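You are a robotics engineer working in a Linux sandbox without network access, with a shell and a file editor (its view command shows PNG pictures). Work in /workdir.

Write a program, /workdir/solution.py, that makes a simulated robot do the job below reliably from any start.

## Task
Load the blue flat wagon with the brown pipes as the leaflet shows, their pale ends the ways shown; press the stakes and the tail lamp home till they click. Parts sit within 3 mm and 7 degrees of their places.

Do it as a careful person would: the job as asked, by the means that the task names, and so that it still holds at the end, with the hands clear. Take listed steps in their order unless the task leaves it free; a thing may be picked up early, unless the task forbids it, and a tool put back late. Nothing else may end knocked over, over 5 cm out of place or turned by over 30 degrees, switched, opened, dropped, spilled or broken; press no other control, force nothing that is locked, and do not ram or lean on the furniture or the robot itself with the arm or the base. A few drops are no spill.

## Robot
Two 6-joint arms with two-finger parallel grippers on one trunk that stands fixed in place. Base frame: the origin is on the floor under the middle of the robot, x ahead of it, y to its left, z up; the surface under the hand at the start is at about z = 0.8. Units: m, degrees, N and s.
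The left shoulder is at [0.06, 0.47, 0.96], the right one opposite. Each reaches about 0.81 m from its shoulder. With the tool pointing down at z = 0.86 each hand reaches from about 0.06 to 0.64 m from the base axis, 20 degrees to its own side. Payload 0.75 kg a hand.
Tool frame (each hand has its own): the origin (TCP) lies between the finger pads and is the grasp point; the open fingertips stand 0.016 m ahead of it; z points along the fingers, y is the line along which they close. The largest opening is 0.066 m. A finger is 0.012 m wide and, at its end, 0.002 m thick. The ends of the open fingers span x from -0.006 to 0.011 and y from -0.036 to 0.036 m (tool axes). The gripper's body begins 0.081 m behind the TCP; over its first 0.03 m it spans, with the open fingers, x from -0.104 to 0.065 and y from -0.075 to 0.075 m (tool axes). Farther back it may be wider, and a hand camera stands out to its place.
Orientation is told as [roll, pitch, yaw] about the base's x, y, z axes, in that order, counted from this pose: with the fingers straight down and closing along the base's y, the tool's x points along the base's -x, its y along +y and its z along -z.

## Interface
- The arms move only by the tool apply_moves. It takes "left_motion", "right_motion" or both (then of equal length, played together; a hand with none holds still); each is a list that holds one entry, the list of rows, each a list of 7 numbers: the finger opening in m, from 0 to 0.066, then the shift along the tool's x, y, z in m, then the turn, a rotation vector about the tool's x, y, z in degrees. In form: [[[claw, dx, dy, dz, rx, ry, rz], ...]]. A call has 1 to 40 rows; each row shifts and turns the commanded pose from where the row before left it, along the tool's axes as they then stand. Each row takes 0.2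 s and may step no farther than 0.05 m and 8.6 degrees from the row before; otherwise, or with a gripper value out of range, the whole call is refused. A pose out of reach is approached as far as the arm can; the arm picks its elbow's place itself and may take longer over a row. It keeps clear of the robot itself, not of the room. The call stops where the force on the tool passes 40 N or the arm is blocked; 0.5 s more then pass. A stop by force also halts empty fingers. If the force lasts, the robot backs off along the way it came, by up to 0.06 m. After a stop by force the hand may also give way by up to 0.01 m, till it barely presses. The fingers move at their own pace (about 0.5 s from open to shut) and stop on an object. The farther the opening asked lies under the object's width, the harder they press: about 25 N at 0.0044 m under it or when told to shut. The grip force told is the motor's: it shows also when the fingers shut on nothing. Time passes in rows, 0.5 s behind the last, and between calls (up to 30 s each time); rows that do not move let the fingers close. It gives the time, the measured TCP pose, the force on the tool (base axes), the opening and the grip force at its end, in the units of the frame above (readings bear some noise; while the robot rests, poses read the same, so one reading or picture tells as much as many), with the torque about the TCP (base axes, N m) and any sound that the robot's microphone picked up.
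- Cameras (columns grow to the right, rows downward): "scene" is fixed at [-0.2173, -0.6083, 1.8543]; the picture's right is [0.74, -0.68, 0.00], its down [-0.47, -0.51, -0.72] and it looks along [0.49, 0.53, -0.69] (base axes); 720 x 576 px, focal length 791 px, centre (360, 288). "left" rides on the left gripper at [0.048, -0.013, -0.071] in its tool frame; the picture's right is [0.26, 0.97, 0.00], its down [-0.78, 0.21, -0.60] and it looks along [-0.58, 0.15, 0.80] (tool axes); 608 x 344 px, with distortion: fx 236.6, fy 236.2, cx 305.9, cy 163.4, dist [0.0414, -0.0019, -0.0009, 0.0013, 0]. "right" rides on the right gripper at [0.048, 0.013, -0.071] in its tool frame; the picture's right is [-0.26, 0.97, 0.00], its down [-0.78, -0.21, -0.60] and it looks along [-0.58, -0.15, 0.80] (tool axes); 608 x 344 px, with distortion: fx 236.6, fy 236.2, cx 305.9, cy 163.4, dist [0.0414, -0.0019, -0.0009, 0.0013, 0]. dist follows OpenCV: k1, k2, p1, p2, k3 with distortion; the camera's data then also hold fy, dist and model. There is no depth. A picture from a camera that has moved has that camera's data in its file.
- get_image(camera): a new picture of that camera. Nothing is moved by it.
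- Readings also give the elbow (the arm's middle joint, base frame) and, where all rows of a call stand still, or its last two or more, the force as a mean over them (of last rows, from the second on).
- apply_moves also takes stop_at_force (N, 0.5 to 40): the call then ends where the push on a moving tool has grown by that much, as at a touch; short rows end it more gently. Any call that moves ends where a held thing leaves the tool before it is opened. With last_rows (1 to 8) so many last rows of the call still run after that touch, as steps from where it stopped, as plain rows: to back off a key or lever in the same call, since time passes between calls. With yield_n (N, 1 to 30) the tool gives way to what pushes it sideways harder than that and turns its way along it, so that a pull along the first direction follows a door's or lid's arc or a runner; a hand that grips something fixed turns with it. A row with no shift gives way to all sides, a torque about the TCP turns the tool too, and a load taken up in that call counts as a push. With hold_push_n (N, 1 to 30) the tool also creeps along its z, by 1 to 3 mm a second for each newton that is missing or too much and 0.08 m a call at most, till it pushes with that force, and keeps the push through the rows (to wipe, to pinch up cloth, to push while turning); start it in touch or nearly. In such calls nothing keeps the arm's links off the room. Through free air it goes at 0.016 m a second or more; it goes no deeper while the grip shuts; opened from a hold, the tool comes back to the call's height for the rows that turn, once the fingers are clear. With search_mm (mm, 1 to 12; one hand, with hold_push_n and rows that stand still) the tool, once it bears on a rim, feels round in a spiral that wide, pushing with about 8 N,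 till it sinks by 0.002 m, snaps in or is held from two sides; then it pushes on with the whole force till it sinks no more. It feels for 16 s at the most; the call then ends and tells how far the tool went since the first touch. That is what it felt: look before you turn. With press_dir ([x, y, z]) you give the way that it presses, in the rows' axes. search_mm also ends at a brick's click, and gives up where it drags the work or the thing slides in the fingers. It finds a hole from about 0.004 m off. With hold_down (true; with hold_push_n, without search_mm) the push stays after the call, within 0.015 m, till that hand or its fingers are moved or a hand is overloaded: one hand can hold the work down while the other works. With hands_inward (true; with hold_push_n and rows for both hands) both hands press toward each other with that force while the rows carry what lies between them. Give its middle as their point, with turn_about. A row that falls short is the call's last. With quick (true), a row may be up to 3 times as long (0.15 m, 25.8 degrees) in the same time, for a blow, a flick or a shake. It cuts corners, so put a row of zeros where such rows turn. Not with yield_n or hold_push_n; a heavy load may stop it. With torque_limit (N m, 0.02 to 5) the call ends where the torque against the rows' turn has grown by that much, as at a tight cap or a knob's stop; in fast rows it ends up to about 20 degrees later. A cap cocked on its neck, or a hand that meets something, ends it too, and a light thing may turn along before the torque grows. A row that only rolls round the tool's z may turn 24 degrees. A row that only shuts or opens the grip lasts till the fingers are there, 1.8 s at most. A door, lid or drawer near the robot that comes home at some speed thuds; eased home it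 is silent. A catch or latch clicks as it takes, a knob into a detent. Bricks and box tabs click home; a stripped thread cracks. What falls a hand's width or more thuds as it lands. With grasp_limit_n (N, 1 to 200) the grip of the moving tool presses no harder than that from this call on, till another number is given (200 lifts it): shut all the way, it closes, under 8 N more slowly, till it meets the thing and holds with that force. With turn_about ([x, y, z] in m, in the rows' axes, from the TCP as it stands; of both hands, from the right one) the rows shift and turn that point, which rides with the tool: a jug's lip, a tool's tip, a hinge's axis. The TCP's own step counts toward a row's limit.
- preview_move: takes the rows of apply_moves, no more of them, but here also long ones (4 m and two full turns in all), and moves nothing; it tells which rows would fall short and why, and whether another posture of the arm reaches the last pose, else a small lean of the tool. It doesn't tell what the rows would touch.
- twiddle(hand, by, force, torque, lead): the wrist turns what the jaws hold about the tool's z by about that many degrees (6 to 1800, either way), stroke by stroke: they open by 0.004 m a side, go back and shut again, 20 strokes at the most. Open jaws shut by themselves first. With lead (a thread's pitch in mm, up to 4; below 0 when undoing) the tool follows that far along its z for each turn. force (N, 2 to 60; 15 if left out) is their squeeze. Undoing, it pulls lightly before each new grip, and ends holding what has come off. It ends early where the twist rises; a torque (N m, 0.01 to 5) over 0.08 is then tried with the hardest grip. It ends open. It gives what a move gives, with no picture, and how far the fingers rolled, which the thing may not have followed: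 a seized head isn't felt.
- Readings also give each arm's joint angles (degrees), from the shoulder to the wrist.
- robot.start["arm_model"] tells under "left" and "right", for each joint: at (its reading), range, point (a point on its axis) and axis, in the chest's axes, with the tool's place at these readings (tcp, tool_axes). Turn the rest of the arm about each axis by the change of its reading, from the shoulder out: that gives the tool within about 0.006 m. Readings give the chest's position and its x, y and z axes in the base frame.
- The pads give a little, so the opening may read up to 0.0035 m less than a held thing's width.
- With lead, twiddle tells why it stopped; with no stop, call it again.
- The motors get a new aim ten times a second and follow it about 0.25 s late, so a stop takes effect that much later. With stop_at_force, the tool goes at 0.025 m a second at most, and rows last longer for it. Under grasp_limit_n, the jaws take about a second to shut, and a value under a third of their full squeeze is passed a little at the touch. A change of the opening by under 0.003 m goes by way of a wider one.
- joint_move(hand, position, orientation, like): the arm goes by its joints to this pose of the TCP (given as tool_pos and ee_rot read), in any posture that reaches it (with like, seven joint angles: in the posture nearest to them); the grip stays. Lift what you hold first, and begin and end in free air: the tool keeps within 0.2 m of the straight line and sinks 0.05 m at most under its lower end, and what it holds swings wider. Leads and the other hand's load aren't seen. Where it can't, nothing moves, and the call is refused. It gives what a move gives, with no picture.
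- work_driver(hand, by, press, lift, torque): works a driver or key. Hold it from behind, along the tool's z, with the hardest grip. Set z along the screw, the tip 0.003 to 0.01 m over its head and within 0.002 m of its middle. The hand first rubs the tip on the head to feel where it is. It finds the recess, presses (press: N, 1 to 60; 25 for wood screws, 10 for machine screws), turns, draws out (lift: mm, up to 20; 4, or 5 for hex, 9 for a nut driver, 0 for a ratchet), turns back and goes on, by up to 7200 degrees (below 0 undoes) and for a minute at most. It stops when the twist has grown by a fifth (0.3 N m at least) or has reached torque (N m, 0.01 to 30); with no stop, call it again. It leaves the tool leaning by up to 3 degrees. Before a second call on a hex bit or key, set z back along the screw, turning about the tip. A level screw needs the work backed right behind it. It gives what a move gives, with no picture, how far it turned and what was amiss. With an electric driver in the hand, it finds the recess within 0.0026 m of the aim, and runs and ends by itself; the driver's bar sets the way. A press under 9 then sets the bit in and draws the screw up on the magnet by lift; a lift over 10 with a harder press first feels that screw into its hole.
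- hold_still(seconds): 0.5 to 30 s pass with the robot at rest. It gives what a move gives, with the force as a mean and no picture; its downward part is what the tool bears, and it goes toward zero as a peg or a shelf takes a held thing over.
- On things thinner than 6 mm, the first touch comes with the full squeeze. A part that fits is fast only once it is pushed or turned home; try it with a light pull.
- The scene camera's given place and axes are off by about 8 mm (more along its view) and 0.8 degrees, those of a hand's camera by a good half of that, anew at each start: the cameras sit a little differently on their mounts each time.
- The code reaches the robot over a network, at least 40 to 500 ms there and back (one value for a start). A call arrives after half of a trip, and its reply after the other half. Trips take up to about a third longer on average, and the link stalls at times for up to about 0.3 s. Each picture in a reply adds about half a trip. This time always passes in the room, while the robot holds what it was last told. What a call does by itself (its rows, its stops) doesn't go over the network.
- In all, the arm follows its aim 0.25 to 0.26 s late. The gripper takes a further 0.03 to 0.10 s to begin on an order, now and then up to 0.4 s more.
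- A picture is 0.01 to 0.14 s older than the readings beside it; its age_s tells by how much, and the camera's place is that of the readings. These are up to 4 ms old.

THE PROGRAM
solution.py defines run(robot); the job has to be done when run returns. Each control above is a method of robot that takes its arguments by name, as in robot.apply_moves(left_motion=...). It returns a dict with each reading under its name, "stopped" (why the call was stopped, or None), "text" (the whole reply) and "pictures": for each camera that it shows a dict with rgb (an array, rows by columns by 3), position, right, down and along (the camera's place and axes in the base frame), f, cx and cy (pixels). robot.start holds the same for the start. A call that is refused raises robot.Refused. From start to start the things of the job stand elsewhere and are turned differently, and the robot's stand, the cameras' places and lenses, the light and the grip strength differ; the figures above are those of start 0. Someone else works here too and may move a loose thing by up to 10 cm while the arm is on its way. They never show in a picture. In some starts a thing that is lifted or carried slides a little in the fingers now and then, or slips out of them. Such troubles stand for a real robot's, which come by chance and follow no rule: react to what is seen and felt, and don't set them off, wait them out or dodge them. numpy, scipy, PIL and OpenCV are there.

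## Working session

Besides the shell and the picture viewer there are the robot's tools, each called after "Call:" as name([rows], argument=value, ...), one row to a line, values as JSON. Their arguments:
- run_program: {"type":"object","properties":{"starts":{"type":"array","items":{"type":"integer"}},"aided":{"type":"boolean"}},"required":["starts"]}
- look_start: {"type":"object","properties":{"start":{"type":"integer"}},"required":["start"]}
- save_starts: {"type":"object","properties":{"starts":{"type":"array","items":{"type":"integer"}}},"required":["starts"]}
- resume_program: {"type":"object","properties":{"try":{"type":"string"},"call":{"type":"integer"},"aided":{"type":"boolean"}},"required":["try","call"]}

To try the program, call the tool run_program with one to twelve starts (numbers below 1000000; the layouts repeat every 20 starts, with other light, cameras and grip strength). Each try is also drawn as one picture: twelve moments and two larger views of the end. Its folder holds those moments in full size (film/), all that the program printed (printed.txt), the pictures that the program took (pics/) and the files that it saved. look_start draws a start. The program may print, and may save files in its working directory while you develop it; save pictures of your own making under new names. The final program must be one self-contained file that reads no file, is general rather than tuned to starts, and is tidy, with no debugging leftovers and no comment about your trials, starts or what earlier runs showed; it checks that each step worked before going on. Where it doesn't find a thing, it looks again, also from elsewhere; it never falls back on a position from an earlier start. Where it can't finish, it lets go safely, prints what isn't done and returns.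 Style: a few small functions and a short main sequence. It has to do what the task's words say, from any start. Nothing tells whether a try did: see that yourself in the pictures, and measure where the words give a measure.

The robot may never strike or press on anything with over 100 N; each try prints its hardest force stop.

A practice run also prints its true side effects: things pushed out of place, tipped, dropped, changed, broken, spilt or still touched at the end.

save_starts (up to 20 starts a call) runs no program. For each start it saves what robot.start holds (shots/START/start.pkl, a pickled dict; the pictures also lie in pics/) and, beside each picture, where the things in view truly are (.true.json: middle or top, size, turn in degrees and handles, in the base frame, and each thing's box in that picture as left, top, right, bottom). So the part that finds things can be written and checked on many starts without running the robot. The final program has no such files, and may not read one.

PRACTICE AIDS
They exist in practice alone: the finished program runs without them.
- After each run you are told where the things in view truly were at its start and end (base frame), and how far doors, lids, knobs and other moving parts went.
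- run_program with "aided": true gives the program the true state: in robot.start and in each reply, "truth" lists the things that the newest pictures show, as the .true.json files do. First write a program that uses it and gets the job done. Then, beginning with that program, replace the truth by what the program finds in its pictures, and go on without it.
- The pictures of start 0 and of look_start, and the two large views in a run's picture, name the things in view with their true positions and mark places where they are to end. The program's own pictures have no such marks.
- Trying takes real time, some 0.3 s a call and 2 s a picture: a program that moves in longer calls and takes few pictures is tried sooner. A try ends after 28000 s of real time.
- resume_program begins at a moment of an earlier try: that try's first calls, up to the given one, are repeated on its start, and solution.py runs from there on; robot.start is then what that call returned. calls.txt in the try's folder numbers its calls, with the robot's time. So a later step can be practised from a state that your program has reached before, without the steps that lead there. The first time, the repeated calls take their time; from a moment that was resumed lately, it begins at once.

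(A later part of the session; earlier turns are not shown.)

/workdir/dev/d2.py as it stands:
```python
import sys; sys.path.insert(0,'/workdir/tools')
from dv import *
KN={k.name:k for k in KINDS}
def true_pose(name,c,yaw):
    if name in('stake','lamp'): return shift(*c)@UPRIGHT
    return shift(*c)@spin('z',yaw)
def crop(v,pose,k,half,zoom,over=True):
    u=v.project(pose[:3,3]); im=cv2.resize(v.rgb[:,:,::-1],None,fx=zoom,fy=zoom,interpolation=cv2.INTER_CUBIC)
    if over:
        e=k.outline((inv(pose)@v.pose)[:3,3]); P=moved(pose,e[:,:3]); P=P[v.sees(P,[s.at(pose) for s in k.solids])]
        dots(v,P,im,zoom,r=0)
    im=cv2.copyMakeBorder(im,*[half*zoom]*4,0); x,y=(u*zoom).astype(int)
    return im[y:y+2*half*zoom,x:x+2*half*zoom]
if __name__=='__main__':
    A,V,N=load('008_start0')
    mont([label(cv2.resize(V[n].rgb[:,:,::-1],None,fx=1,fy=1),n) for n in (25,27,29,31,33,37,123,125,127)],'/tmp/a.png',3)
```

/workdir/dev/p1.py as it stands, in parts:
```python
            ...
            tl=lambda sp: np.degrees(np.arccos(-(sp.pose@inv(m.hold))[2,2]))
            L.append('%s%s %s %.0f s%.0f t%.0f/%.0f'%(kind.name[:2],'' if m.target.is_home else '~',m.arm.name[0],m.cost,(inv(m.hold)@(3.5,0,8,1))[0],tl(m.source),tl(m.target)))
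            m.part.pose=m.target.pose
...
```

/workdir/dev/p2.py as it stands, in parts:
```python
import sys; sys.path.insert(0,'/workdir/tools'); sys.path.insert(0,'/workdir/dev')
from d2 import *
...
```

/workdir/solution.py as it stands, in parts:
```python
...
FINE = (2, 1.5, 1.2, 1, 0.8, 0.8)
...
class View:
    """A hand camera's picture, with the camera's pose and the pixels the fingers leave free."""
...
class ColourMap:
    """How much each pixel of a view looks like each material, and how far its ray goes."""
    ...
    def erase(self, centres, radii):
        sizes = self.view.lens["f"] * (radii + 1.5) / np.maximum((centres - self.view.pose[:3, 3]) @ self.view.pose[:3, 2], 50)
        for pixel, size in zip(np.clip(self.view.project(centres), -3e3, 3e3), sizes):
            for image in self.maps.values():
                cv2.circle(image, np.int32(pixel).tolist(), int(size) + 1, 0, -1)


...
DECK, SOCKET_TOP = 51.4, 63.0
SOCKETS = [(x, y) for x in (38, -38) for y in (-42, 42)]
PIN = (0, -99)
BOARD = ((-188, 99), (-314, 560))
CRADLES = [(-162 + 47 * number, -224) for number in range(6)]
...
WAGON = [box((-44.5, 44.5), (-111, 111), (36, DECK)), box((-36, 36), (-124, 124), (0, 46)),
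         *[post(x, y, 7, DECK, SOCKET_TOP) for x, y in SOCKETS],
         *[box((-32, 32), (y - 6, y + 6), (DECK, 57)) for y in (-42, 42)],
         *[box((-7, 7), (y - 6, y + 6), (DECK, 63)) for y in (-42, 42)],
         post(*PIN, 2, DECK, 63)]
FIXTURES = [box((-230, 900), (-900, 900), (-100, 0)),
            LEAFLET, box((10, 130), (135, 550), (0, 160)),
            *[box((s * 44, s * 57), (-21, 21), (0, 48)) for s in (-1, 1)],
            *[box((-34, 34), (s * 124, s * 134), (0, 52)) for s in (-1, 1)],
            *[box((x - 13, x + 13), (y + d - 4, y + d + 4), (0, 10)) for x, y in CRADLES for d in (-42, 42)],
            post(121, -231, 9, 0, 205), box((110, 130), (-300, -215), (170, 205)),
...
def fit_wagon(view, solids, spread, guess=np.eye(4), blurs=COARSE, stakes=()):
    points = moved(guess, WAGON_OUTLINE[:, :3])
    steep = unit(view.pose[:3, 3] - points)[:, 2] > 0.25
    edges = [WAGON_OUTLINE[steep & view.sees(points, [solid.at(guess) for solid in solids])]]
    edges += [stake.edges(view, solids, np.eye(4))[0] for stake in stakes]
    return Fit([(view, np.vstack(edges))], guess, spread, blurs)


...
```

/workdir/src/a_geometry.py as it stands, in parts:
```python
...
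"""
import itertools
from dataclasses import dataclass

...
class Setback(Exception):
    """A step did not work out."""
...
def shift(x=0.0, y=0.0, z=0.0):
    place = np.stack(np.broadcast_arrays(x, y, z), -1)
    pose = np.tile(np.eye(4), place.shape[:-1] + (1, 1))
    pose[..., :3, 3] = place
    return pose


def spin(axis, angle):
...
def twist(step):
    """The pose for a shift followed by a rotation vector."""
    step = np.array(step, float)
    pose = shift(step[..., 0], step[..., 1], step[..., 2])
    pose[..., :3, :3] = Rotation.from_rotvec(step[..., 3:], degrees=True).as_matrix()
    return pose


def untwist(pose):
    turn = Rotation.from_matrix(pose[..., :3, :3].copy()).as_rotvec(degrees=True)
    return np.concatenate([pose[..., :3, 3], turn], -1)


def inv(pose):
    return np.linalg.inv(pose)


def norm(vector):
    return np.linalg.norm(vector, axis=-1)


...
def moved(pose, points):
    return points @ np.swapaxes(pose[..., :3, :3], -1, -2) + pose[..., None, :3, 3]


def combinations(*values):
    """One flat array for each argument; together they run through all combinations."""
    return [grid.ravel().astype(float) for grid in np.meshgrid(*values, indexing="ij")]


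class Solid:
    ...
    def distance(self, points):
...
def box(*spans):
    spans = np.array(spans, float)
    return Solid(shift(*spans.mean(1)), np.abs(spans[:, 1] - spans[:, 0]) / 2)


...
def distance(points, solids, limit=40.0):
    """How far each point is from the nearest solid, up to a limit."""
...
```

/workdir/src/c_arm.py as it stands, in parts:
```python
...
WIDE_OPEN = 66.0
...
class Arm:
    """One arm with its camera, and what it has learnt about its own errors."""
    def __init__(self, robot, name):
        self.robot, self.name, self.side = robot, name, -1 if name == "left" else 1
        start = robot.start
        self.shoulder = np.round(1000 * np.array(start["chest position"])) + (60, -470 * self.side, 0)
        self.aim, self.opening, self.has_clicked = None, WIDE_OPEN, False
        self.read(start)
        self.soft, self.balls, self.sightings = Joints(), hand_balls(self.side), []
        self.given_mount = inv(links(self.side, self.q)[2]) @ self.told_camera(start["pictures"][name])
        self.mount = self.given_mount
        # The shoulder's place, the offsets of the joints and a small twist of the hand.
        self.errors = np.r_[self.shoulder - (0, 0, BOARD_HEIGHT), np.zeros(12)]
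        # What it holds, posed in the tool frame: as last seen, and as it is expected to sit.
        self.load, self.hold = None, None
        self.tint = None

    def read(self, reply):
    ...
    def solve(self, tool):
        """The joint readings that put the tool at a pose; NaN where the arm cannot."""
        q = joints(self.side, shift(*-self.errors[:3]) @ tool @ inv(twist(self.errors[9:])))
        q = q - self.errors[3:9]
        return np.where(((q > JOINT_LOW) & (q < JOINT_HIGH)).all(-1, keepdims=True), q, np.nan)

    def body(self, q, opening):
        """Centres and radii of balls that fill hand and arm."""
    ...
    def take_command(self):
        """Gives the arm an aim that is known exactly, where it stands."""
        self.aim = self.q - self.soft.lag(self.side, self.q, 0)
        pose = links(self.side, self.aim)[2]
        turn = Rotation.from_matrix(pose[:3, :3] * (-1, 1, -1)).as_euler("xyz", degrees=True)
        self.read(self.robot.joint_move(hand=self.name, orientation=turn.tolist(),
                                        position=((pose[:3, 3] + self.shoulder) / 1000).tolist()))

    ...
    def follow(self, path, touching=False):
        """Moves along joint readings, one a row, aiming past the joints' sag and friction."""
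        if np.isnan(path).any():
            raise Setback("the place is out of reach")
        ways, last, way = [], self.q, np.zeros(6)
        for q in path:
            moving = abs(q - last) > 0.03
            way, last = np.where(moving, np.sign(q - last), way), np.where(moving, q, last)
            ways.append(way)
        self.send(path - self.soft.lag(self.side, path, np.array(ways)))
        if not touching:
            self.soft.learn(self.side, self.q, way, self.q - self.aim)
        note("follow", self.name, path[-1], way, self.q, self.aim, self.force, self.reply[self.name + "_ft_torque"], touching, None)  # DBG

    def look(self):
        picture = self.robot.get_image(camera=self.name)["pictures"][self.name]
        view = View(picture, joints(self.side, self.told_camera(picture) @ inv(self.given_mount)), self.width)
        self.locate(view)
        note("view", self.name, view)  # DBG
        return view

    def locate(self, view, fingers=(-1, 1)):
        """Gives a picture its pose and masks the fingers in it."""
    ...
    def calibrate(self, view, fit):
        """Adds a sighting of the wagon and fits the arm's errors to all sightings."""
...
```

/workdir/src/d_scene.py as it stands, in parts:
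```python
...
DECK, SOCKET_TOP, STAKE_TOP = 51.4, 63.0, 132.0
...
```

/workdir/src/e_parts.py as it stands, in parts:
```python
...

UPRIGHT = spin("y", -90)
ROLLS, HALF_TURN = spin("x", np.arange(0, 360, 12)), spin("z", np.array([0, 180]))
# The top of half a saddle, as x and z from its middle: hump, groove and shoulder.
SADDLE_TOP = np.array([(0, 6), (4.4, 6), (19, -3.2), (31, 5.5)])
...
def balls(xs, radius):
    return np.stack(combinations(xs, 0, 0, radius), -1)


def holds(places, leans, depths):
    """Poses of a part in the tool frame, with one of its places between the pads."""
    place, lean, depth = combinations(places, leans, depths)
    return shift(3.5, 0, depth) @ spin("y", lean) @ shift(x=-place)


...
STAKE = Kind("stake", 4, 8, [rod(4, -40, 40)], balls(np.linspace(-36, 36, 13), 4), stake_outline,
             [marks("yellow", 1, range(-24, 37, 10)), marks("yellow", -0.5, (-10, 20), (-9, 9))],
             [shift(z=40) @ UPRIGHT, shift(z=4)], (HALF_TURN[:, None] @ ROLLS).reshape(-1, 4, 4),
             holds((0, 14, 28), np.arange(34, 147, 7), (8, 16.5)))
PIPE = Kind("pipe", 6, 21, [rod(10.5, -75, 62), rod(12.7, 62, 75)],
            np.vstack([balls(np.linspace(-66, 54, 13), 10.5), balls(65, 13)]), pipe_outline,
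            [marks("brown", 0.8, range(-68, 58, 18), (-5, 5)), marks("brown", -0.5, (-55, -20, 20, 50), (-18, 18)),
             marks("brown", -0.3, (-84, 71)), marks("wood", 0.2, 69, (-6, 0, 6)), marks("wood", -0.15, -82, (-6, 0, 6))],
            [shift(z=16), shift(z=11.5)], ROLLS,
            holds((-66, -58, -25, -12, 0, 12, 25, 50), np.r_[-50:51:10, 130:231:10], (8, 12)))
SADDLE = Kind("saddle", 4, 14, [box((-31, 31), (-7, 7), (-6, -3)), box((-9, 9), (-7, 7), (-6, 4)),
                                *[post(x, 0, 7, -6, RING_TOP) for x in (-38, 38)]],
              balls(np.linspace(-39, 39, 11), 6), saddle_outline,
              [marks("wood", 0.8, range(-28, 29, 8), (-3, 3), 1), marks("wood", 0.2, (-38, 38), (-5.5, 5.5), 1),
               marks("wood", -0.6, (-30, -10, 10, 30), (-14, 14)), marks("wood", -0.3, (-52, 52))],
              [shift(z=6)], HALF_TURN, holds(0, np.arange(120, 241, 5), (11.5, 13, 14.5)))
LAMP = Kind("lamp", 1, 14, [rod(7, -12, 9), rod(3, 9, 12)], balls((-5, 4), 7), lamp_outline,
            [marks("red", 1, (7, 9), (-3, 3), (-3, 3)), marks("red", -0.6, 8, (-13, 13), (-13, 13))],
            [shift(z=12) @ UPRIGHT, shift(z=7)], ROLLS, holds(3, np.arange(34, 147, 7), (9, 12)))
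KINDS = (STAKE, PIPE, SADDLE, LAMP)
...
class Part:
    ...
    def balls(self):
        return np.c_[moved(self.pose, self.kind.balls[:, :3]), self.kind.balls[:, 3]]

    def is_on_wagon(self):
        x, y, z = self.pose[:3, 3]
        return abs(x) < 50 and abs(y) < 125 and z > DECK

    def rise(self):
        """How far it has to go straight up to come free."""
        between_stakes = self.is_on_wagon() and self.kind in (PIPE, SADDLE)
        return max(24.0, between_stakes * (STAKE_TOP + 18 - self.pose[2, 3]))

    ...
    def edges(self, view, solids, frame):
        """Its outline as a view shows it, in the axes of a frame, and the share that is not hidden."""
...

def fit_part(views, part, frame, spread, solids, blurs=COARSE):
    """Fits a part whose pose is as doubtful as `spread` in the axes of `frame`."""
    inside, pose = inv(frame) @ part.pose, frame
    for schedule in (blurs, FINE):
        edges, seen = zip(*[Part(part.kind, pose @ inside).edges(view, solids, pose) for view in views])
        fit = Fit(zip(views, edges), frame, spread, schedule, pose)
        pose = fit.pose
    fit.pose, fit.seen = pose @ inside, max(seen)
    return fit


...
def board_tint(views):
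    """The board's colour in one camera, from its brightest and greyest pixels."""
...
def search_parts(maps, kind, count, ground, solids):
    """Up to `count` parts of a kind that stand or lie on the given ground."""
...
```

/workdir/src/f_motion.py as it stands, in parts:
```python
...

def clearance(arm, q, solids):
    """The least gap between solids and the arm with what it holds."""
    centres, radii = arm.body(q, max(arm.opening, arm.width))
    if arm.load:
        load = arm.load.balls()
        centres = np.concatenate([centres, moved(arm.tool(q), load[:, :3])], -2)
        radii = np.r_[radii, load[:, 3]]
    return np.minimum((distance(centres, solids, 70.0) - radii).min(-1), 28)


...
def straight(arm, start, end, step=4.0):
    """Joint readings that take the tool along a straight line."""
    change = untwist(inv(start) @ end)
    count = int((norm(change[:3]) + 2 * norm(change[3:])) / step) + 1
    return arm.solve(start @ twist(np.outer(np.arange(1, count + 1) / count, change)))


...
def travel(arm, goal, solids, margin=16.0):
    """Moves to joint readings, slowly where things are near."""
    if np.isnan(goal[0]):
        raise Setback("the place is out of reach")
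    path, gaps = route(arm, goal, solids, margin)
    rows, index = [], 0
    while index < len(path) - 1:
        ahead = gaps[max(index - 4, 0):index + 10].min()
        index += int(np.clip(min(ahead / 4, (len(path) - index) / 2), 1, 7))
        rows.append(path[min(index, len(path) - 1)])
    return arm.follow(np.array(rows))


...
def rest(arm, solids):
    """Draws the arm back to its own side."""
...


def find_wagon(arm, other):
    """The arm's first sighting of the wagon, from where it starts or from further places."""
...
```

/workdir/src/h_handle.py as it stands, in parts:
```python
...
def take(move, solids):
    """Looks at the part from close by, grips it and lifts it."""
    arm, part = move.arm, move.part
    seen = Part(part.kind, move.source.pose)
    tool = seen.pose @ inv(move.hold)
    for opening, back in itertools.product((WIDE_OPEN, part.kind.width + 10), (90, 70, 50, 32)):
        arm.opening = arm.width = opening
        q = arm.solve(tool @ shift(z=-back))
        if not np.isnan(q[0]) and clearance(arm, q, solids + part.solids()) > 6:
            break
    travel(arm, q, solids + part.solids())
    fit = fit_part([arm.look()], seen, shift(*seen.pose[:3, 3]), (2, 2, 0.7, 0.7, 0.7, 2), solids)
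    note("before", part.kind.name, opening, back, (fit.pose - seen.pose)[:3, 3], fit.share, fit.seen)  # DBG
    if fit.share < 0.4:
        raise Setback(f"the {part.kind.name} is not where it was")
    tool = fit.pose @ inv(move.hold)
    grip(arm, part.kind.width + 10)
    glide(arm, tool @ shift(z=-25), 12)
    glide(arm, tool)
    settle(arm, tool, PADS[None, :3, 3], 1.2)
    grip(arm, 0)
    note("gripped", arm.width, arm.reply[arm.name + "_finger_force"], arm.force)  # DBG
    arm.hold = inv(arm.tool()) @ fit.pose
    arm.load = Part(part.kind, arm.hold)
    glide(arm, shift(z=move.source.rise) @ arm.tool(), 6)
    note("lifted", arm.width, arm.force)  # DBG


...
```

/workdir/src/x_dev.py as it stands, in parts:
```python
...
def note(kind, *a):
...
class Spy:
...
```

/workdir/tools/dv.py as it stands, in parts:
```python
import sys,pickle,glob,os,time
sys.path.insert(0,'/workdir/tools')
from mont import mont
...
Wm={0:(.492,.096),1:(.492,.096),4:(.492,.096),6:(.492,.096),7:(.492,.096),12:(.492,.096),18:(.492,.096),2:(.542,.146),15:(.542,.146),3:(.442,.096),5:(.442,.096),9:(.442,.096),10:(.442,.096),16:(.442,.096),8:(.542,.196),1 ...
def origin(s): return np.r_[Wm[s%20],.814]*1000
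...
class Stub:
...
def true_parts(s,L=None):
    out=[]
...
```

```bash
cd /workdir; rm -rf .git; rm src/h_handle.py; mv src/e4.py src/e5.py src/e6.py old/; cat > src/g_bench.py <<'E'

# ---------------------------------------------------------------- knowing where the parts are

LOOKOUTS = [(-125, -70), (-125, 60), (-135, 200), (-135, 340), (80, 30), (80, -80), (-115, -226), (25, -226)]
FURTHER_LOOKOUTS = [(-140, 470), (-70, -130), (90, -180), (-60, 150), (70, 110), (-50, -300), (70, -290)]
UNSEEN_PARTS = box((-200, 110), (-320, 560), (0, 82))


class Bench:
    """The two arms, and the parts as far as they are known."""

    def __init__(self, robot):
        self.left, self.right = self.arms = Arm(robot, "left"), Arm(robot, "right")
        self.loose, self.loaded = [], []

    def missing(self, kind):
        return kind.count - sum(part.kind is kind for part in self.loose + self.loaded)

    def solids(self, without=None):
        parts = [part for part in self.loose + self.loaded if part is not without]
        return FIXTURES + WAGON + [solid for part in parts for solid in part.solids()]

    def make_room(self, arm=None):
        """Draws back all arms but one."""
        for other in self.arms:
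            if other is not arm:
                rest(other, self.solids())

    def look_at(self, spots, length):
        """Colour maps of spots on the board, each from the arm on its side."""
        maps = []
        for x, y in sorted(spots, key=lambda spot: spot[1] < -150):
            arm = self.right if y < -150 else self.left
            self.make_room(arm)
            view = look_at(arm, (x, y, 0), length, self.solids() + [UNSEEN_PARTS])
            if view:
                maps.append(ColourMap(view, arm.tint, self.solids()))
        return maps

    def search(self, maps):
        """Adds the missing parts that the pictures show."""
        ground = np.stack(combinations(np.arange(-195, 150, 3), np.arange(-330, 560, 3), 0), -1)
        ground = ground[distance(ground + 5 * Z, FIXTURES + WAGON) > 0]
        for colours, part in itertools.product(maps, self.loose + self.loaded):
            colours.erase(part.balls()[:, :3], part.balls()[:, 3])
        for kind in filter(self.missing, KINDS if maps else ()):
            self.loose += search_parts(maps, kind, self.missing(kind), ground, self.solids())

    def find_missing(self, near):
        """Looks for missing parts, first around a point, then all over the board and from closer by."""
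        spots, maps = sorted(LOOKOUTS + FURTHER_LOOKOUTS, key=lambda spot: norm(spot - near[:2])), []
        for length, some in itertools.product((230, 175), (spots[:4], spots[4:9], spots[9:])):
            if any(map(self.missing, KINDS)):
                maps += self.look_at(some, length)
                self.search(maps)

    def get_bearings(self):
        """Each arm finds the wagon, learns its own errors and looks over its side of the board."""
        for arm in self.arms:
            arm.take_command()
        maps = []
        for arm, other, count in ((self.left, self.right, 8), (self.right, self.left, 6)):
            rest(other, self.solids() + [UNSEEN_PARTS] if other.sightings else [])
            views = calibrate(arm, find_wagon(arm, other), self.solids() + [UNSEEN_PARTS], count)
            for view in views:
                arm.locate(view)
            arm.tint = board_tint(views)
            maps += [ColourMap(view, arm.tint, self.solids()) for view in views]
            maps += self.look_at([spot for spot in LOOKOUTS if (spot[1] < -150) == (arm is self.right)], 230)
        self.search(maps)
        self.find_missing(np.array((-130, 400)))

E
git mv 2>/dev/null; rm src/g_plan.py; cat > src/h_plan.py <<'E'

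# ---------------------------------------------------------------- choosing how to hold a part

OUT_OF_REACH, AWKWARD = 1e3, 12.0


def hold_costs(arm, kind):
    """What speaks against each hold: the part far off balance, hidden from the camera or near the palm."""
    palm = arm.balls[arm.balls[:, 4] == 0]
    gap = (distance(moved(inv(kind.holds), palm[:, :3]), kind.solids, 60.0) - palm[:, 3]).min(1)
    pads = (inv(kind.holds) @ PADS)[:, :3, 3]
    sight = moved(kind.holds, kind.balls[[0, -1], :3]) - arm.mount[:3, 3]
    bearing = np.degrees(np.arctan2(-sight[..., 0], sight[..., 2]))
    hidden = np.clip(abs(bearing - 15) - 6, 0, 12).min(1) * (kind is STAKE)
    return OUT_OF_REACH * (gap < 4) + 0.03 * abs(pads[:, 0]) + 0.3 * abs(pads[:, 2]) + 0.5 * hidden


def reach_costs(arm, part, solids, holds, least_gap=0.3):
    """For each hold, how awkward it is to have a part at its place, and its best pose there."""
    poses = part.pose @ part.kind.turns
    tools = poses[:, None] @ inv(holds)
    tilt = np.degrees(np.arccos(np.clip(-tools[..., 2, 2], -1, 1)))
    costs, usable = np.where(tilt < 70, np.square(tilt / 45), np.nan), tilt < 70
    crowding = np.zeros(usable.shape)
    reserve = np.clip(np.r_[10 - arm.balls[:, 2], np.full(11, 200)] / 30, 0, 8)
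    for stage, tool in enumerate((tools, shift(z=part.rise()) @ tools, tools @ shift(z=-15), tools @ shift(z=-32))):
        q = arm.solve(tool[usable])
        usable[usable] = reached = ~np.isnan(q[:, 0])
        q = q[reached]
        centres, radii = arm.body(q, part.opening())
        gaps = distance(centres, solids, 60.0) - radii - reserve
        strain = np.square(np.maximum(60 - q[:, 2], 0) / 15) + np.square(np.maximum(30 - q[:, 4], 0) / 12)
        costs[usable] += (strain + np.square(q[:, 3] / 70) + np.square(q[:, 5] / 150)) / 2 * (stage < 2)
        crowding[usable] = np.maximum(crowding[usable], np.exp(-np.clip(gaps, 0, 20) / 2).sum(1) / 2)
        usable[usable] = gaps.min(1) >= least_gap
    costs = np.where(usable, costs + crowding, OUT_OF_REACH)
    return costs.min(0), poses[costs.argmin(0)]


def reaches(arms, part, solids):
    return [reach_costs(arm, part, solids, part.kind.holds) for arm in arms]


@dataclass(eq=False)
class Move:
    """One arm takes a part, which it thinks of as being at `source`, and puts it at `target`."""
    cost: float
    arm: Arm
    part: Part
    hold: np.ndarray
    source: np.ndarray
    target: Part


def best_move(arms, part, picks, target, places):
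    moves = []
    for arm, (pick, sources), (place, _) in zip(arms, picks, places):
        costs = pick + place + hold_costs(arm, part.kind)
        best = costs.argmin()
        moves.append(Move(costs[best], arm, part, part.kind.holds[best], sources[best], target))
    return min(moves, key=lambda move: move.cost)


def layovers(kind, solids):
    """Free places where a part can be put down and taken up anew."""
    x, y, yaw = combinations(range(-170, -84, 14), [*range(-120, 71, 14), 420, 500], (0, 30, 60, 90, 120, 150))
    fitting = {STAKE: yaw < 0, PIPE: yaw == 90, SADDLE: yaw >= 0, LAMP: yaw == 0}[kind]
    poses = (shift(x, y) @ spin("z", yaw) @ kind.rests[kind is PIPE])[fitting]
    if kind is PIPE:
        poses = np.concatenate([shift(*np.transpose(CRADLES), 16) @ spin("z", 90), poses])
    centres = moved(poses, kind.balls[:, :3])
    gaps = (distance(centres, [s for s in solids if s.pose[2, 3] + s.extent[2] > 10.5]) - kind.balls[:, 3]).min(1)
    free = (gaps > 10) & (centres[..., 0] - kind.balls[:, 3] > BOARD[0][0]).all(1)
    chosen = []
    for pose in poses[free][np.argsort(-np.minimum(gaps[free], 22), kind="stable")]:
        if all(norm((pose - other)[:3, 3]) + 60 * norm((pose - other)[:3, 0]) > 45 for other in chosen):
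            chosen.append(pose)
    return [Part(kind, pose) for pose in chosen[:10]]


def plan(bench, parts, home, coming=()):
    """The first move of the cheapest way to bring one of the parts home, by a layover if need be.

    `coming` are the parts that will be on the wagon by the time this one goes there.
    """
    arms, kind = bench.arms, home.kind
    extra = [solid for part in coming for solid in part.solids()]
    at_home = reaches(arms, home, bench.solids(parts[0] if len(parts) == 1 else None) + extra)
    moves = [best_move(arms, part, reaches(arms, part, bench.solids(part) + extra), home, at_home) for part in parts]
    best = min(moves, key=lambda move: move.cost)
    least = best.cost
    if least > AWKWARD:
        at_parts = [reaches(arms, part, bench.solids(part)) for part in parts]
        solids = bench.solids(parts[0] if len(parts) == 1 else None)
        spots = layovers(kind, solids)
        if kind is PIPE and home.pose[0, 3] > 0 and not coming:
            spots.append(Part(kind, shift(x=-2 * home.pose[0, 3]) @ home.pose))
        for spot in spots:
            at_spot = reaches(arms, spot, solids)
            second = best_move(arms, spot, reaches(arms, spot, solids + extra) if coming else at_spot, home, at_home)
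            for turned in [spot] + [Part(kind, spot.pose @ HALF_TURN[1])] * (kind is PIPE and not spot.is_on_wagon()):
                pass
            for part, at_part in zip(parts, at_parts):
                first = best_move(arms, part, at_part, spot, at_spot)
                if first.cost + second.cost + 3 < least:
                    least, best = first.cost + second.cost + 3, first
    note("plan", kind.name, best.arm.name, least, best.target is home, (inv(best.hold) @ PADS)[:3, 3], best.source[:3, 3], best.target.pose[:3, 3])  # DBG
    if least >= OUT_OF_REACH:
        raise Setback(f"no {kind.name} can be brought to its place")
    return best


def leaflet():
    """The parts at their places on the wagon, in the order of the leaflet's steps."""
    steps = [Part(STAKE, shift(x, y, STAKE_TOP - 40) @ UPRIGHT) for x, y in SOCKETS]
    for layer, pale_way in enumerate((-90, 90, -90)):
        height = 67.6 + 26.6 * layer
        steps += [Part(PIPE, shift(x, 0, height) @ spin("z", pale_way)) for x in (19, -19)]
        if layer < 2:
            steps += [Part(SADDLE, shift(0, y, height + 16.5)) for y in (-42, 42)]
    return steps + [Part(LAMP, shift(*PIN, DECK + 13) @ UPRIGHT)]

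E
python - <<'E'
p='/workdir/src/h_plan.py'; s=open(p).read()
s=s.replace('''            for turned in [spot] + [Part(kind, spot.pose @ HALF_TURN[1])] * (kind is PIPE and not spot.is_on_wagon()):
                pass
''','')
s=s.replace('''    return [Part(kind, pose) for pose in chosen[:10]]
''','''    return [Part(kind, pose @ turn) for pose in chosen[:8] for turn in HALF_TURN[:1 + (kind is PIPE)]]
''')
open(p,'w').write(s)
p='/workdir/src/e_parts.py'; s=open(p).read()
s=s.replace('''UPRIGHT = spin("y", -90)
''','''UPRIGHT = spin("y", -90)
PADS = shift(3.5, 0, 8)
''')
open(p,'w').write(s)
E
cat > src/i_handle.py <<'E'

# ---------------------------------------------------------------- taking and placing

IN_PADS = np.array([1, 0, 1, 0, 1, 0])


def glide(arm, *tools, step=4.0, touching=False):
    """Takes the tool through poses along straight lines."""
    legs = [straight(arm, start, end, step) for start, end in zip((arm.tool(), *tools), tools)]
    arm.follow(np.vstack(legs), touching)


def is_holding(arm, kind):
    return kind.width - 4.5 < arm.width < kind.width + 6.5 and arm.opening == 0


def watch(arm, part, tool, solids):
    """A picture of a part from near the place where the fingers go in."""
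    travelling, view, options = arm.opening, copy.deepcopy(arm.last_view), []
    for opening, back, lift in itertools.product((WIDE_OPEN, part.opening()), (90, 60, 32), (0, 35, 80)):
        view.q, view.width = arm.solve(shift(z=lift) @ tool @ shift(z=-back)), opening
        if not np.isnan(view.q[0]) and min(clearance(arm, view.q, solids + part.solids(), width)
                                           for width in (opening, travelling)) > 7:
            arm.locate(view)
            options.append((part.edges(view, solids, np.eye(4))[1] - 0.004 * (lift + abs(back - 80)), view.q, opening))
    if not options:
        raise Setback(f"there is no room to look at the {part.kind.name}")
    _, q, opening = max(options, key=lambda option: option[0])
    travel(arm, q, solids + part.solids())
    arm.grip(opening)
    return arm.look()


def take(bench, move):
    """Looks at the part from close by, grips it and lifts it."""
    arm, kind, solids = move.arm, move.part.kind, bench.solids(move.part)
    part = Part(kind, move.source)
    view = watch(arm, part, part.pose @ inv(move.hold), solids)
    bench.loose.remove(move.part)
    fit = fit_part([view], part, shift(*part.pose[:3, 3]), (2.5, 2.5, 0.7, 0.7, 0.7, 2.5), solids)
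    note("before", kind.name, (fit.pose - part.pose)[:3, 3], fit.share, fit.seen)  # DBG
    note("overlay", view.number, kind.name, fit.pose, None)  # DBG
    if fit.share < 0.4:
        raise Setback(f"the {kind.name} is not where it was")
    part.pose = move.source = fit.pose
    tool = part.pose @ inv(move.hold)
    arm.grip(part.opening())
    travel(arm, arm.solve(tool @ shift(z=-32)), solids + part.solids(), 8)
    glide(arm, tool @ shift(z=-26), tool @ shift(z=-1.5))
    for _ in range(4):
        if norm((arm.tool() @ PADS - tool @ PADS)[:3, 3]) > 1.2:
            glide(arm, tool)
    arm.grip(0)
    note("gripped", arm.width, (arm.tool() @ PADS - tool @ PADS)[:3, 3], arm.force)  # DBG
    if not is_holding(arm, kind):
        raise Setback(f"the fingers did not get the {kind.name}")
    offset = untwist(inv(arm.tool() @ PADS) @ part.pose @ inv(move.hold) @ PADS)
    arm.hold = PADS @ twist(offset * IN_PADS) @ inv(PADS) @ move.hold
    arm.load = Part(kind, arm.hold)
    glide(arm, shift(z=part.rise()) @ arm.tool(), step=6)
    note("lifted", arm.width, arm.force)  # DBG


def see_load(arm, view, solids):
    """Fits the load's pose in the fingers, allowing that it may have slid."""
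    kind, tool = arm.load.kind, arm.tool(view.q)
    arm.locate(view, [arm.side])

    def fit_from(slide, spread):
        part = Part(kind, tool @ PADS @ twist(slide) @ inv(PADS) @ arm.hold)
        return fit_part([view], part, tool @ PADS, spread, solids)

    def merit(fit):
        return fit.support * (1 - 0.25 / max(fit.share, 1e-3))

    fit = fit_from(np.zeros(6), (1, 0.3, 1, 0.4, 1.5, 0.4))
    slid = max((fit_from((x, 0, z, 0, turn, 0), (3, 0.3, 3, 0.4, 6, 0.4))
                for x, z, turn in itertools.product((0, -6, 6), (0, -6, 6), (0, -10, 10))), key=merit)
    show = lambda f: untwist(inv(PADS) @ inv(tool) @ f.pose @ inv(arm.hold) @ PADS)[::2]  # DBG
    note("inhand", show(fit), fit.share, fit.seen, merit(fit), "slid", show(slid), slid.share, merit(slid))  # DBG
    if merit(slid) > merit(fit) + 5:
        fit, arm.hold = slid, inv(tool) @ slid.pose
    arm.load.pose = inv(tool) @ fit.pose
    arm.locate(view)
    return Part(kind, fit.pose)


def see_wagon(bench, view, part):
    """Where the wagon seems to be in a picture that also shows a part."""
    stakes = [other for other in bench.loaded if other.kind is STAKE]
    fit = fit_wagon(view, bench.solids() + part.solids(), (1, 1, 1, 0.3, 0.3, 0.3), blurs=FINE, stakes=stakes)
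    note("local", untwist(fit.pose), fit.support, fit.share)  # DBG
    note("overlay", view.number, part.kind.name, part.pose, fit.pose)  # DBG
    return fit.pose


def sight(bench, arm, target):
    """Sees the load in the fingers; returns the pose it is to get, as it seems from here."""
    if not is_holding(arm, target.kind):
        raise Setback(f"the {target.kind.name} has slipped out of the fingers")
    view = arm.look()
    held = see_load(arm, view, bench.solids())
    return see_wagon(bench, view, held) @ target.pose if target.is_on_wagon() else target.pose


def hover(bench, arm, target):
    """Brings the load over its place; returns that place, turned as suits the hand."""
    (cost,), (pose,) = reach_costs(arm, target, bench.solids(), arm.load.pose[None], -2.0)
    if cost >= OUT_OF_REACH:
        raise Setback(f"the {target.kind.name} does not sit right in the fingers")
    travel(arm, arm.solve(shift(z=target.rise()) @ pose @ inv(arm.load.pose)), bench.solids())
    return Part(target.kind, pose)


def miss(arm, goal):
    """How far the load is from a pose, with the height taken at its higher end."""
    ends = arm.load.kind.balls[[0, -1], :3]
    offsets = moved(arm.tool() @ arm.load.pose, ends) - moved(goal, ends)
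    return np.r_[offsets[:, :2].mean(0), offsets[:, 2].max()]


def lower(arm, goal, *heights, step=2.0, touching=True):
    glide(arm, *[shift(z=height) @ goal @ inv(arm.load.pose) for height in heights], step=step, touching=touching)
    note("lower", heights, miss(arm, goal), arm.force)  # DBG
    return miss(arm, goal)


def first_contact(target):
    """How far above its place a part meets what it has to go into or over."""
    if target.kind is PIPE or not target.is_on_wagon():
        return 7.0
    return STAKE_TOP + 4 - target.pose[2, 3] if target.kind is SADDLE else SOCKET_TOP - DECK - 0.5


def seat(arm, target, goal):
    """Takes the load the rest of the way down; tells whether it is home."""
    if target.kind in (STAKE, LAMP) and target.is_on_wagon():
        for height in (-1, -4, -7, -11):
            if not arm.has_clicked and miss(arm, goal)[2] < 6:
                lower(arm, goal, height)
        return arm.has_clicked
    if target.kind is SADDLE and target.is_on_wagon():
        lower(arm, goal, 3, -1.5)
    _, along, height = miss(arm, goal)
    return height < 4 and (abs(along) < 1.2 or not target.is_on_wagon() or target.kind is not PIPE)


def put(bench, arm, target, tries=14):
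    """Sets the load in at its place, trying a little aside where it does not go in, and lets go."""
    target, gate = hover(bench, arm, target), first_contact(target)
    goal, scatter = sight(bench, arm, target), np.random.default_rng(len(bench.loaded))
    arm.has_clicked = False
    for attempt in range(tries):
        lower(arm, goal, gate + 7, step=3, touching=False)
        x, y, yaw = scatter.normal(size=3) * np.clip(0.25 * (attempt - 1), 0, 0.9)
        goal = sight(bench, arm, target)
        goal = shift(*goal[:3, 3] + (x, y, 0)) @ spin("z", 0.5 * yaw) @ shift(*-goal[:3, 3]) @ goal
        if lower(arm, goal, gate + 4, gate - 8, step=1.2)[2] < gate - 3.5 and seat(arm, target, goal):
            return release(arm, target)
    raise Setback(f"the {target.kind.name} does not go in")


def release(arm, target):
    """Takes the pressure off, opens the fingers and backs away."""
    glide(arm, arm.tool(), touching=True)
    arm.grip(target.opening())
    arm.load = None
    glide(arm, arm.tool() @ shift(z=-32))


def inspect(bench, arm, target):
    """The part that was just put down, as the camera finds it."""
    view = watch(arm, target, arm.tool() @ shift(z=32), bench.solids())
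    fit = fit_part([view], target, shift(*target.pose[:3, 3]), (1.5, 3, 1.5, 1.5, 1.5, 1.5), bench.solids())
    wagon = see_wagon(bench, view, Part(target.kind, fit.pose)) if target.is_on_wagon() else np.eye(4)
    seen = inv(wagon) @ fit.pose
    note("inspect", target.kind.name, (seen - target.pose)[:3, 3], (seen - target.pose)[:3, 0] * 57, fit.share, fit.seen)  # DBG
    arm.grip(target.opening())
    return Part(target.kind, seen)

E
cat > src/j_main.py <<'E'

# ---------------------------------------------------------------- the job

def is_in_place(part, home):
    """Whether a part sits well within the job's limits of 3 mm and 7 degrees."""
    offset = part.pose - home.pose
    return abs(offset[1, 3]) < 2.0 or part.kind is not PIPE


def carry(bench, move):
    """Makes a move and returns the part as it then lies; after a mishap the hand is freed first."""
    arm = move.arm
    bench.make_room(arm)
    try:
        take(bench, move)
        put(bench, arm, move.target)
    except Setback:
        free_hand(bench, move)
        raise
    return inspect(bench, arm, move.target)


def free_hand(bench, move):
    """Puts back what the hand still holds and takes the hand up out of the way."""
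    arm, kind = move.arm, move.part.kind
    if arm.load and is_holding(arm, kind):
        glide(arm, shift(z=max(STAKE_TOP + 18 - (arm.tool() @ arm.load.pose)[2, 3], 0)) @ arm.tool())
        for place in [Part(kind, move.source)] + layovers(kind, bench.solids()):
            with contextlib.suppress(Setback):
                put(bench, arm, place, 3)
                break
    if arm.opening == 0:
        release(arm, move.part)


def clear_away(bench, steps):
    """Moves those parts into the open that the load would hem in."""
    load = [solid for step in steps for solid in step.solids()]
    for part in [part for part in bench.loose if part.kind is not STAKE]:
        costs = reaches(bench.arms, part, bench.solids(part) + load)
        if min(cost.min() for cost, _ in costs) > AWKWARD / 2:
            last = max(index for index, step in enumerate(steps) if step.kind is part.kind)
            try:
                move = plan(bench, [part], steps[last], steps[:last])
                if move.target is not steps[last]:
                    bench.loose.append(carry(bench, move))
            except Setback as setback:
                print(setback)
                bench.find_missing(part.pose[:3, 3])


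def load(bench, home):
    """Brings a part to its place on the wagon, however many moves that takes."""
    last_seen = home.pose[:3, 3]
    for _ in range(8):
        try:
            bench.find_missing(last_seen)
            parts = [part for part in bench.loose if part.kind is home.kind]
            if not parts:
                break
            move = plan(bench, [part for part in parts if part.is_on_wagon()][:1] or parts, home)
            last_seen = move.source[:3, 3]
            part = carry(bench, move)
        except Setback as setback:
            print(setback)
            note("SETBACK", str(setback))  # DBG
            continue
        if move.target is home and is_in_place(part, home):
            return bench.loaded.append(home)
        bench.loose.append(part)
    raise Setback(f"a {home.kind.name} could not be put in place")


def run(robot):
    robot = Spy(robot)  # DBG
    bench, steps = Bench(robot), leaflet()
    try:
        bench.get_bearings()
        clear_away(bench, steps)
        for home in steps:
            load(bench, home)
    except (Setback, robot.Refused) as problem:
        left_over = ", ".join(step.kind.name for step in steps if step not in bench.loaded)
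        print(f"Not finished: {problem}. Still to go on the wagon: {left_over}.")
    with contextlib.suppress(Setback, robot.Refused):
        bench.make_room()
    print(round(robot.t), robot.n, round(time.process_time()))  # DBG
E
python - <<'E'
p='/workdir/src/a_geometry.py'; s=open(p).read()
s=s.replace("import itertools\n","import contextlib\nimport copy\nimport itertools\n")
open(p,'w').write(s)
p='/workdir/src/c_arm.py'; s=open(p).read()
s=s.replace("        self.tint = None\n","        self.tint, self.last_view = None, None\n")
s=s.replace('''        self.locate(view)
        note("view"''','''        self.locate(view)
        self.last_view = view
        note("view"''')
open(p,'w').write(s)
p='/workdir/src/f_motion.py'; s=open(p).read()
s=s.replace('''def clearance(arm, q, solids):''','''def clearance(arm, q, solids, opening=None):''')
s=s.replace("arm.body(q, max(arm.opening, arm.width))","arm.body(q, opening or max(arm.opening, arm.width))")
s=s.replace("    return arm.follow(np.array(rows))","    arm.follow(np.array(rows))")
open(p,'w').write(s)
E
cat > build.sh <<'E'
#!/bin/bash
# build.sh [experiment]: dev build; build.sh final: strips DBG lines
cd /workdir/src
if [ "$1" = final ]; then cat [a-w]_*.py | grep -v '# DBG$' > ../solution.py; else cat [a-w]_*.py x_dev.py $1 > ../solution.py; fi
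python -m py_compile ../solution.py && wc -l ../solution.py
E
cat > dev/k1.py <<'E'
# kinematic dry run on true layouts (no vision, no physics)
import sys; sys.path.insert(0,'/workdir/tools'); sys.path.insert(0,'/workdir/dev')
import dv; from d2 import *
G=dv.__dict__; L=[]; S={}
def nt(k,*a):
    if k=='plan': L.append('%s%s %s %.0f s%.0f'%(a[0][:2],'' if a[3] else '~',a[1][0],a[2],a[4][0]))
    if k=='SETBACK': L.append('!!'+a[0])
G['note']=nt
def follow(self,path,touching=False):
    if np.isnan(path).any(): raise Setback('the place is out of reach')
    self.q=path[-1]; S['t']+=0.5+0.2*len(path); self.has_clicked=touching
def grip(self,o): self.opening=o; self.width=o or S['kind'].width; S['t']+=1.1
def look(self):
    v=View(S['start']['pictures'][self.name],self.q,self.width); self.locate(v); self.last_view=v; v.number=0; S['n']+=1; return v
Arm.follow,Arm.grip,Arm.look,Arm.force=follow,grip,look,0
class F: pass
def fp(views,part,*a):
    f=F(); f.pose,f.share,f.seen=part.pose,1,1; S['kind']=part.kind; sn=part.edges(views[0],a[2],np.eye(4))[1]
    if sn<0.4: L.append('(seen %.2f)'%sn)
    return f
G['fit_part']=fp; G['see_load']=lambda arm,view,solids: None; G['see_wagon']=lambda *a: np.eye(4)
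G['print']=lambda *a: None
Bench.find_missing=lambda self,near: None
def dry(s,edit=None):
    L.clear(); S.update(t=0,n=0,start=Stub(s).start); t0=time.time()
    b=Bench(Stub(s))
    for a in b.arms: a.errors[:3]=a.shoulder-origin(s); a.look()
    b.loose=[Part(KN[n],true_pose(n,c,y)) for n,c,y,t in true_parts(s)]
    if not any(p.kind is LAMP for p in b.loose): b.loose.append(Part(LAMP,shift(-134,350,12)@UPRIGHT))
    if edit: edit(b)
    steps=leaflet()
    try:
        b.make_room(); clear_away(b,steps); L.append('//')
        for h in steps: load(b,h)
        b.make_room()
    except Setback as e: L.append('END '+str(e))
    import builtins; builtins.print(s,'%.0fs sim%.0f n%d'%(time.time()-t0,S['t'],S['n']),'|'.join(L)[:700],flush=True)
if __name__=='__main__':
    for s in map(int,sys.argv[1:]): dry(s)
E
export OMP_NUM_THREADS=1 OPENBLAS_NUM_THREADS=1; (python dev/k1.py 0 4 11 > /tmp/k1a.txt 2>&1 &  python dev/k1.py 3 8 13 > /tmp/k1b.txt 2>&1; wait); cat /tmp/k1a.txt /tmp/k1b.txt
```

```text
Traceback (most recent call last):
  File "/workdir/dev/k1.py", line 39, in <module>
    for s in map(int,sys.argv[1:]): dry(s)
                                    ~~~^^^
  File "/workdir/dev/k1.py", line 34, in dry
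    for h in steps: load(b,h)
                    ~~~~^^^^^
  File "/workdir/tools/dv.py", line 21, in load
    s=int(run.split('start')[1]); A={h:Arm(Stub(s),h) for h in('left','right')}; V={}; N=notes(run)
          ^^^^^^^^^
AttributeError: 'Bench' object has no attribute 'split'
Traceback (most recent call last):
  File "/workdir/dev/k1.py", line 39, in <module>
    for s in map(int,sys.argv[1:]): dry(s)
                                    ~~~^^^
  File "/workdir/dev/k1.py", line 34, in dry
    for h in steps: load(b,h)
                    ~~~~^^^^^
  File "/workdir/tools/dv.py", line 21, in load
    s=int(run.split('start')[1]); A={h:Arm(Stub(s),h) for h in('left','right')}; V={}; N=notes(run)
          ^^^^^^^^^
AttributeError: 'Bench' object has no attribute 'split'
```

```bash
cd /workdir; ls src; sed -i 's/^def load(bench, home):/def bring_home(bench, home):/; s/^            load(bench, home)/            bring_home(bench, home)/' src/j_main.py; sed -i 's/for h in steps: load(b,h)/for h in steps: bring_home(b,h)/' dev/k1.py
export OMP_NUM_THREADS=1 OPENBLAS_NUM_THREADS=1; (python dev/k1.py 0 4 11 > /tmp/k1a.txt 2>&1 &  python dev/k1.py 3 8 13 > /tmp/k1b.txt 2>&1; wait); cat /tmp/k1a.txt /tmp/k1b.txt
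```

```text
a_geometry.py
b_vision.py
c_arm.py
d_scene.py
e_parts.py
f_motion.py
g_bench.py
h_plan.py
i_handle.py
j_main.py
x_dev.py
0 9s sim120 n15 sa l 1001 s-1|sa l 1001 s-1|//|st l 1 s0|st l 0 s-0|!!there is no free way|st l 0 s-0|!!there is no free way|st l 0 s-0|!!there is no free way|END a stake could not be put in place
4 9s sim120 n15 //|st l 1 s0|st l 0 s-0|!!there is no free way|st l 0 s-0|!!there is no free way|st l 0 s-0|!!there is no free way|END a stake could not be put in place
11 47s sim717 n86 //|st l 4 s-0|st l 3 s0|st l 2 s0|st l 0 s0|pi~ l 13 s-14|pi l 6 s0|pi l 7 s-14|sa l 8 s-5|sa l 5 s-3|pi~ r 11 s1|pi l 6 s0|pi~ r 9 s0|pi l 4 s2|sa l 8 s-5|sa l 5 s-3|pi~ r 9 s1|pi l 3 s-1|pi~ r 9 s1|pi l 2 s-0|la~ l 7 s7|la r 4 s4
3 34s sim479 n57 sa~ l 9 s0|//|st l 1 s-0|st l 0 s0|st l 0 s0|st l 0 s0|pi l 4 s-1|pi l 3 s-66|sa l 4 s-2|sa l 3 s-1|pi r 5 s-66|(seen 0.37)|(seen 0.37)|pi r 4 s-0|sa l 4 s-2|sa l 3 s-1|pi r 4 s-0|!!there is no free way|pi r 4 s12|!!there is no free way|pi r 4 s12|!!there is no free way|pi r 4 s12|!!there is no free way|pi r 4 s12|!!there is no free way|pi r 4 s12|!!there is no free way|pi r 4 s12|!!there is no free way|pi r 4 s12|!!there is no free way|END a pipe could not be put in place
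8 21s sim330 n42 sa l 1001 s-1|sa l 1001 s-1|//|st l 1 s0|st l 0 s-0|st l 0 s0|st l 0 s0|pi l 2 s12|pi l 2 s0|sa l 3 s-2|sa l 3 s-1|pi l 4 s-1|pi l 4 s-1|sa l 1001 s-1|!!no saddle can be brought to its place|sa l 1001 s-1|!!no saddle can be brought to its place|sa l 1001 s-1|!!no saddle can be brought to its place|sa l 1001 s-1|!!no saddle can be brought to its place|sa l 1001 s-1|!!no saddle can be brought to its place|sa l 1001 s-1|!!no saddle can be brought to its place|sa l 1001 s-1|!!no saddle can be brought to its place|sa l 1001 s-1|!!no saddle can be brought to its place|END a saddle could not be put in place
13 63s sim495 n62 sa~ l 10 s0|pi l 1001 s-0|//|st l 2 s0|st l 2 s0|st l 1 s0|st l 0 s0|pi~ l 11 s-2|pi l 4 s0|pi l 5 s-14|sa l 6 s-4|sa l 4 s-2|pi r 8 s-68|pi r 7 s10|sa l 6 s-4|sa l 4 s-2|pi l 9 s-59|pi l 1001 s-0|!!no pipe can be brought to its place|pi l 1001 s-0|!!no pipe can be brought to its place|pi l 1001 s-0|!!no pipe can be brought to its place|pi l 1001 s-0|!!no pipe can be brought to its place|pi l 1001 s-0|!!no pipe can be brought to its place|pi l 1001 s-0|!!no pipe can be brought to its place|pi l 1001 s-0|!!no pipe can be brought to its place|pi l 1001 s-0|!!no pipe can be brought to its place|END a pipe could not be put in place
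```

```bash
cd /workdir; cat > dev/k2.py <<'E'
from k1 import *
old=G['route']; cnt=[0]
def rt(arm,goal,solids,margin):
    try: return old(arm,goal,solids,margin)
    except Setback:
        cnt[0]+=1
        if cnt[0]==1:
            import builtins; P=builtins.print
            for q in (arm.q,goal):
                t=arm.tool(q); c,r=arm.body(q,max(arm.opening,arm.width)); g=distance(c,solids,70.)-r
                P('q',q.round(),'pos',t[:3,3].round(),'z',t[:3,2],'x',t[:3,0],'gap %.1f'%g.min(),'ball',g.argmin(),c[g.argmin()].round(),'load',bool(arm.load),'margin',margin)
                P('   up',[np.round(clearance(arm,qq,solids),1).item() if not np.isnan(qq[0]) else None for h in (10,30,65,110) for qq in [arm.solve(shift(z=h)@t)]])
        raise
G['route']=rt
for s in map(int,sys.argv[1:]): cnt[0]=0; dry(s)
E
cd dev; python k2.py 4 3 | cut -c1-260; cd ..; python - <<'E'
import sys; sys.path.insert(0,'/workdir/tools'); sys.path.insert(0,'/workdir/dev')
from d2 import *
for s in range(20):
    print(s,Wm[s],' '.join('%s(%.0f,%.0f,y%.0f)'%(n[:2],c[0],c[1],y) for n,c,y,t in true_parts(s) if n in('saddle','lamp') or (n=='pipe' and abs(c[1]+226)>5)))
E
```

```text
q [ 27.  -4. 131.  -1.  38.   4.] pos [-141.  228.   73.] z [ 0.22 -0.1  -0.97] x [-0.89  0.39 -0.24] gap 23.8 ball 36 [-143.  216.   85.] load True margin 16.0
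   up [27.0, 28.0, 28.0, 28.0]
q [ 33.  39.  56.   7.  73. -28.] pos [ 39.  41. 125.] z [ 0.12 -0.21 -0.97] x [-0.49  0.84 -0.24] gap 17.9 ball 82 [ 51.  91. 210.] load True margin 16.0
   up [14.9, 8.5, 11.5, None]
4 8s sim120 n15 //|st l 1 s0|st l 0 s-0|!!there is no free way|st l 0 s-0|!!there is no free way|st l 0 s-0|!!there is no free way|END a stake could not be put in place
q [ 25.  39.  79.  47.  54. -91.] pos [  73. -228.   48.] z [-0.    0.64 -0.77] x [-0.   -0.77 -0.64] gap 5.7 ball 90 [  73. -312.  148.] load True margin 16.0
   up [1.7, -8.5, -21.0, -8.4]
q [ 52.  44.  51.  13.  41. -53.] pos [ 16.  -2. 158.] z [ 0.31  0.64 -0.7 ] x [ 0.26 -0.77 -0.59] gap 28.0 ball 93 [-229. -368.  322.] load True margin 16.0
   up [21.3, 28.0, 28.0, None]
3 33s sim479 n57 sa~ l 9 s0|//|st l 1 s-0|st l 0 s0|st l 0 s0|st l 0 s0|pi l 4 s-1|pi l 3 s-66|sa l 4 s-2|sa l 3 s-1|pi r 5 s-66|(seen 0.37)|(seen 0.37)|pi r 4 s-0|sa l 4 s-2|sa l 3 s-1|pi r 4 s-0|!!there is no free way|pi r 4 s12|!!there is no free way|pi r 4
0 (0.492, 0.096) sa(76,17,y118) sa(-143,-56,y5) sa(52,-84,y92) sa(-96,-113,y179) la(-131,342,y168)
1 (0.492, 0.096) sa(-89,39,y14) sa(-161,1,y266) sa(-128,-64,y0) sa(86,-45,y244) la(-160,361,y41)
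2 (0.542, 0.146) sa(-113,43,y-32) sa(-128,-16,y0) sa(-116,-75,y166) sa(-128,-112,y0) la(-151,304,y25)
3 (0.442, 0.096) sa(-96,78,y253) sa(-128,-16,y0) sa(-128,-64,y0) sa(-128,-112,y0) la(-128,266,y-169)
4 (0.492, 0.096) sa(-128,32,y0) sa(-128,-16,y0) sa(-88,-60,y183) sa(-128,-112,y0) la(-134,359,y-8)
5 (0.442, 0.096) sa(-135,364,y80) sa(-128,-16,y0) sa(-128,-64,y0) sa(-128,-112,y0) la(-82,108,y172)
6 (0.492, 0.096) sa(-126,19,y171) sa(-128,-16,y0) sa(73,-78,y126) sa(-143,-78,y-10) la(-142,284,y-90)
7 (0.492, 0.096) sa(-114,43,y-34) sa(-128,-16,y0) sa(-128,-64,y0) sa(85,-6,y81) pi(74,-138,y-91) la(-108,112,y-70)
8 (0.542, 0.196) sa(-63,64,y-70) sa(86,-5,y-59) sa(-144,18,y44) sa(-154,-113,y-18) la(-162,322,y18)
9 (0.442, 0.096) sa(-56,-83,y89) sa(-128,-16,y0) sa(-128,-64,y0) sa(-128,-112,y0) la(-89,74,y172)
10 (0.442, 0.096) sa(77,-5,y74) sa(-139,22,y-66) sa(-128,-64,y0) sa(-128,-112,y0) la(-92,29,y-48)
11 (0.592, 0.096) sa(-159,41,y190) sa(-128,-16,y0) sa(-128,-64,y0) sa(-128,-112,y0) la(-117,370,y26)
12 (0.492, 0.096) sa(85,-101,y-33) sa(-128,-16,y0) sa(-128,-64,y0) sa(-99,18,y-7) la(-140,318,y-116)
13 (0.542, 0.096) sa(-89,47,y157) sa(-128,-16,y0) sa(-152,-79,y189) sa(-128,-112,y0) pi(93,-52,y74) pi(87,-249,y-35) la(-133,327,y-15)
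14 (0.442, 0.146) sa(-128,32,y0) sa(-128,-16,y0) sa(-128,-64,y0) sa(73,-93,y118) la(-132,368,y-108)
15 (0.542, 0.146) sa(-128,32,y0) sa(-128,-16,y0) sa(-128,-64,y0) sa(-97,-126,y184) la(-149,324,y-32)
16 (0.442, 0.096) sa(-88,58,y134) sa(-161,-27,y170) sa(-138,-74,y-7) la(-160,334,y48)
17 (0.492, 0.146) sa(-86,67,y75) sa(-128,-16,y0) sa(-158,-62,y163) sa(-128,-112,y0) la(-140,260,y98)
18 (0.492, 0.096) sa(-101,66,y95) sa(-128,-16,y0) sa(-128,-64,y0) sa(-128,-112,y0) la(-125,379,y-134)
19 (0.442, 0.146) sa(-128,32,y0) sa(-128,-16,y0) pi(-68,-253,y-90) sa(72,-70,y99) sa(-152,-63,y10) la(-118,319,y-145)
```

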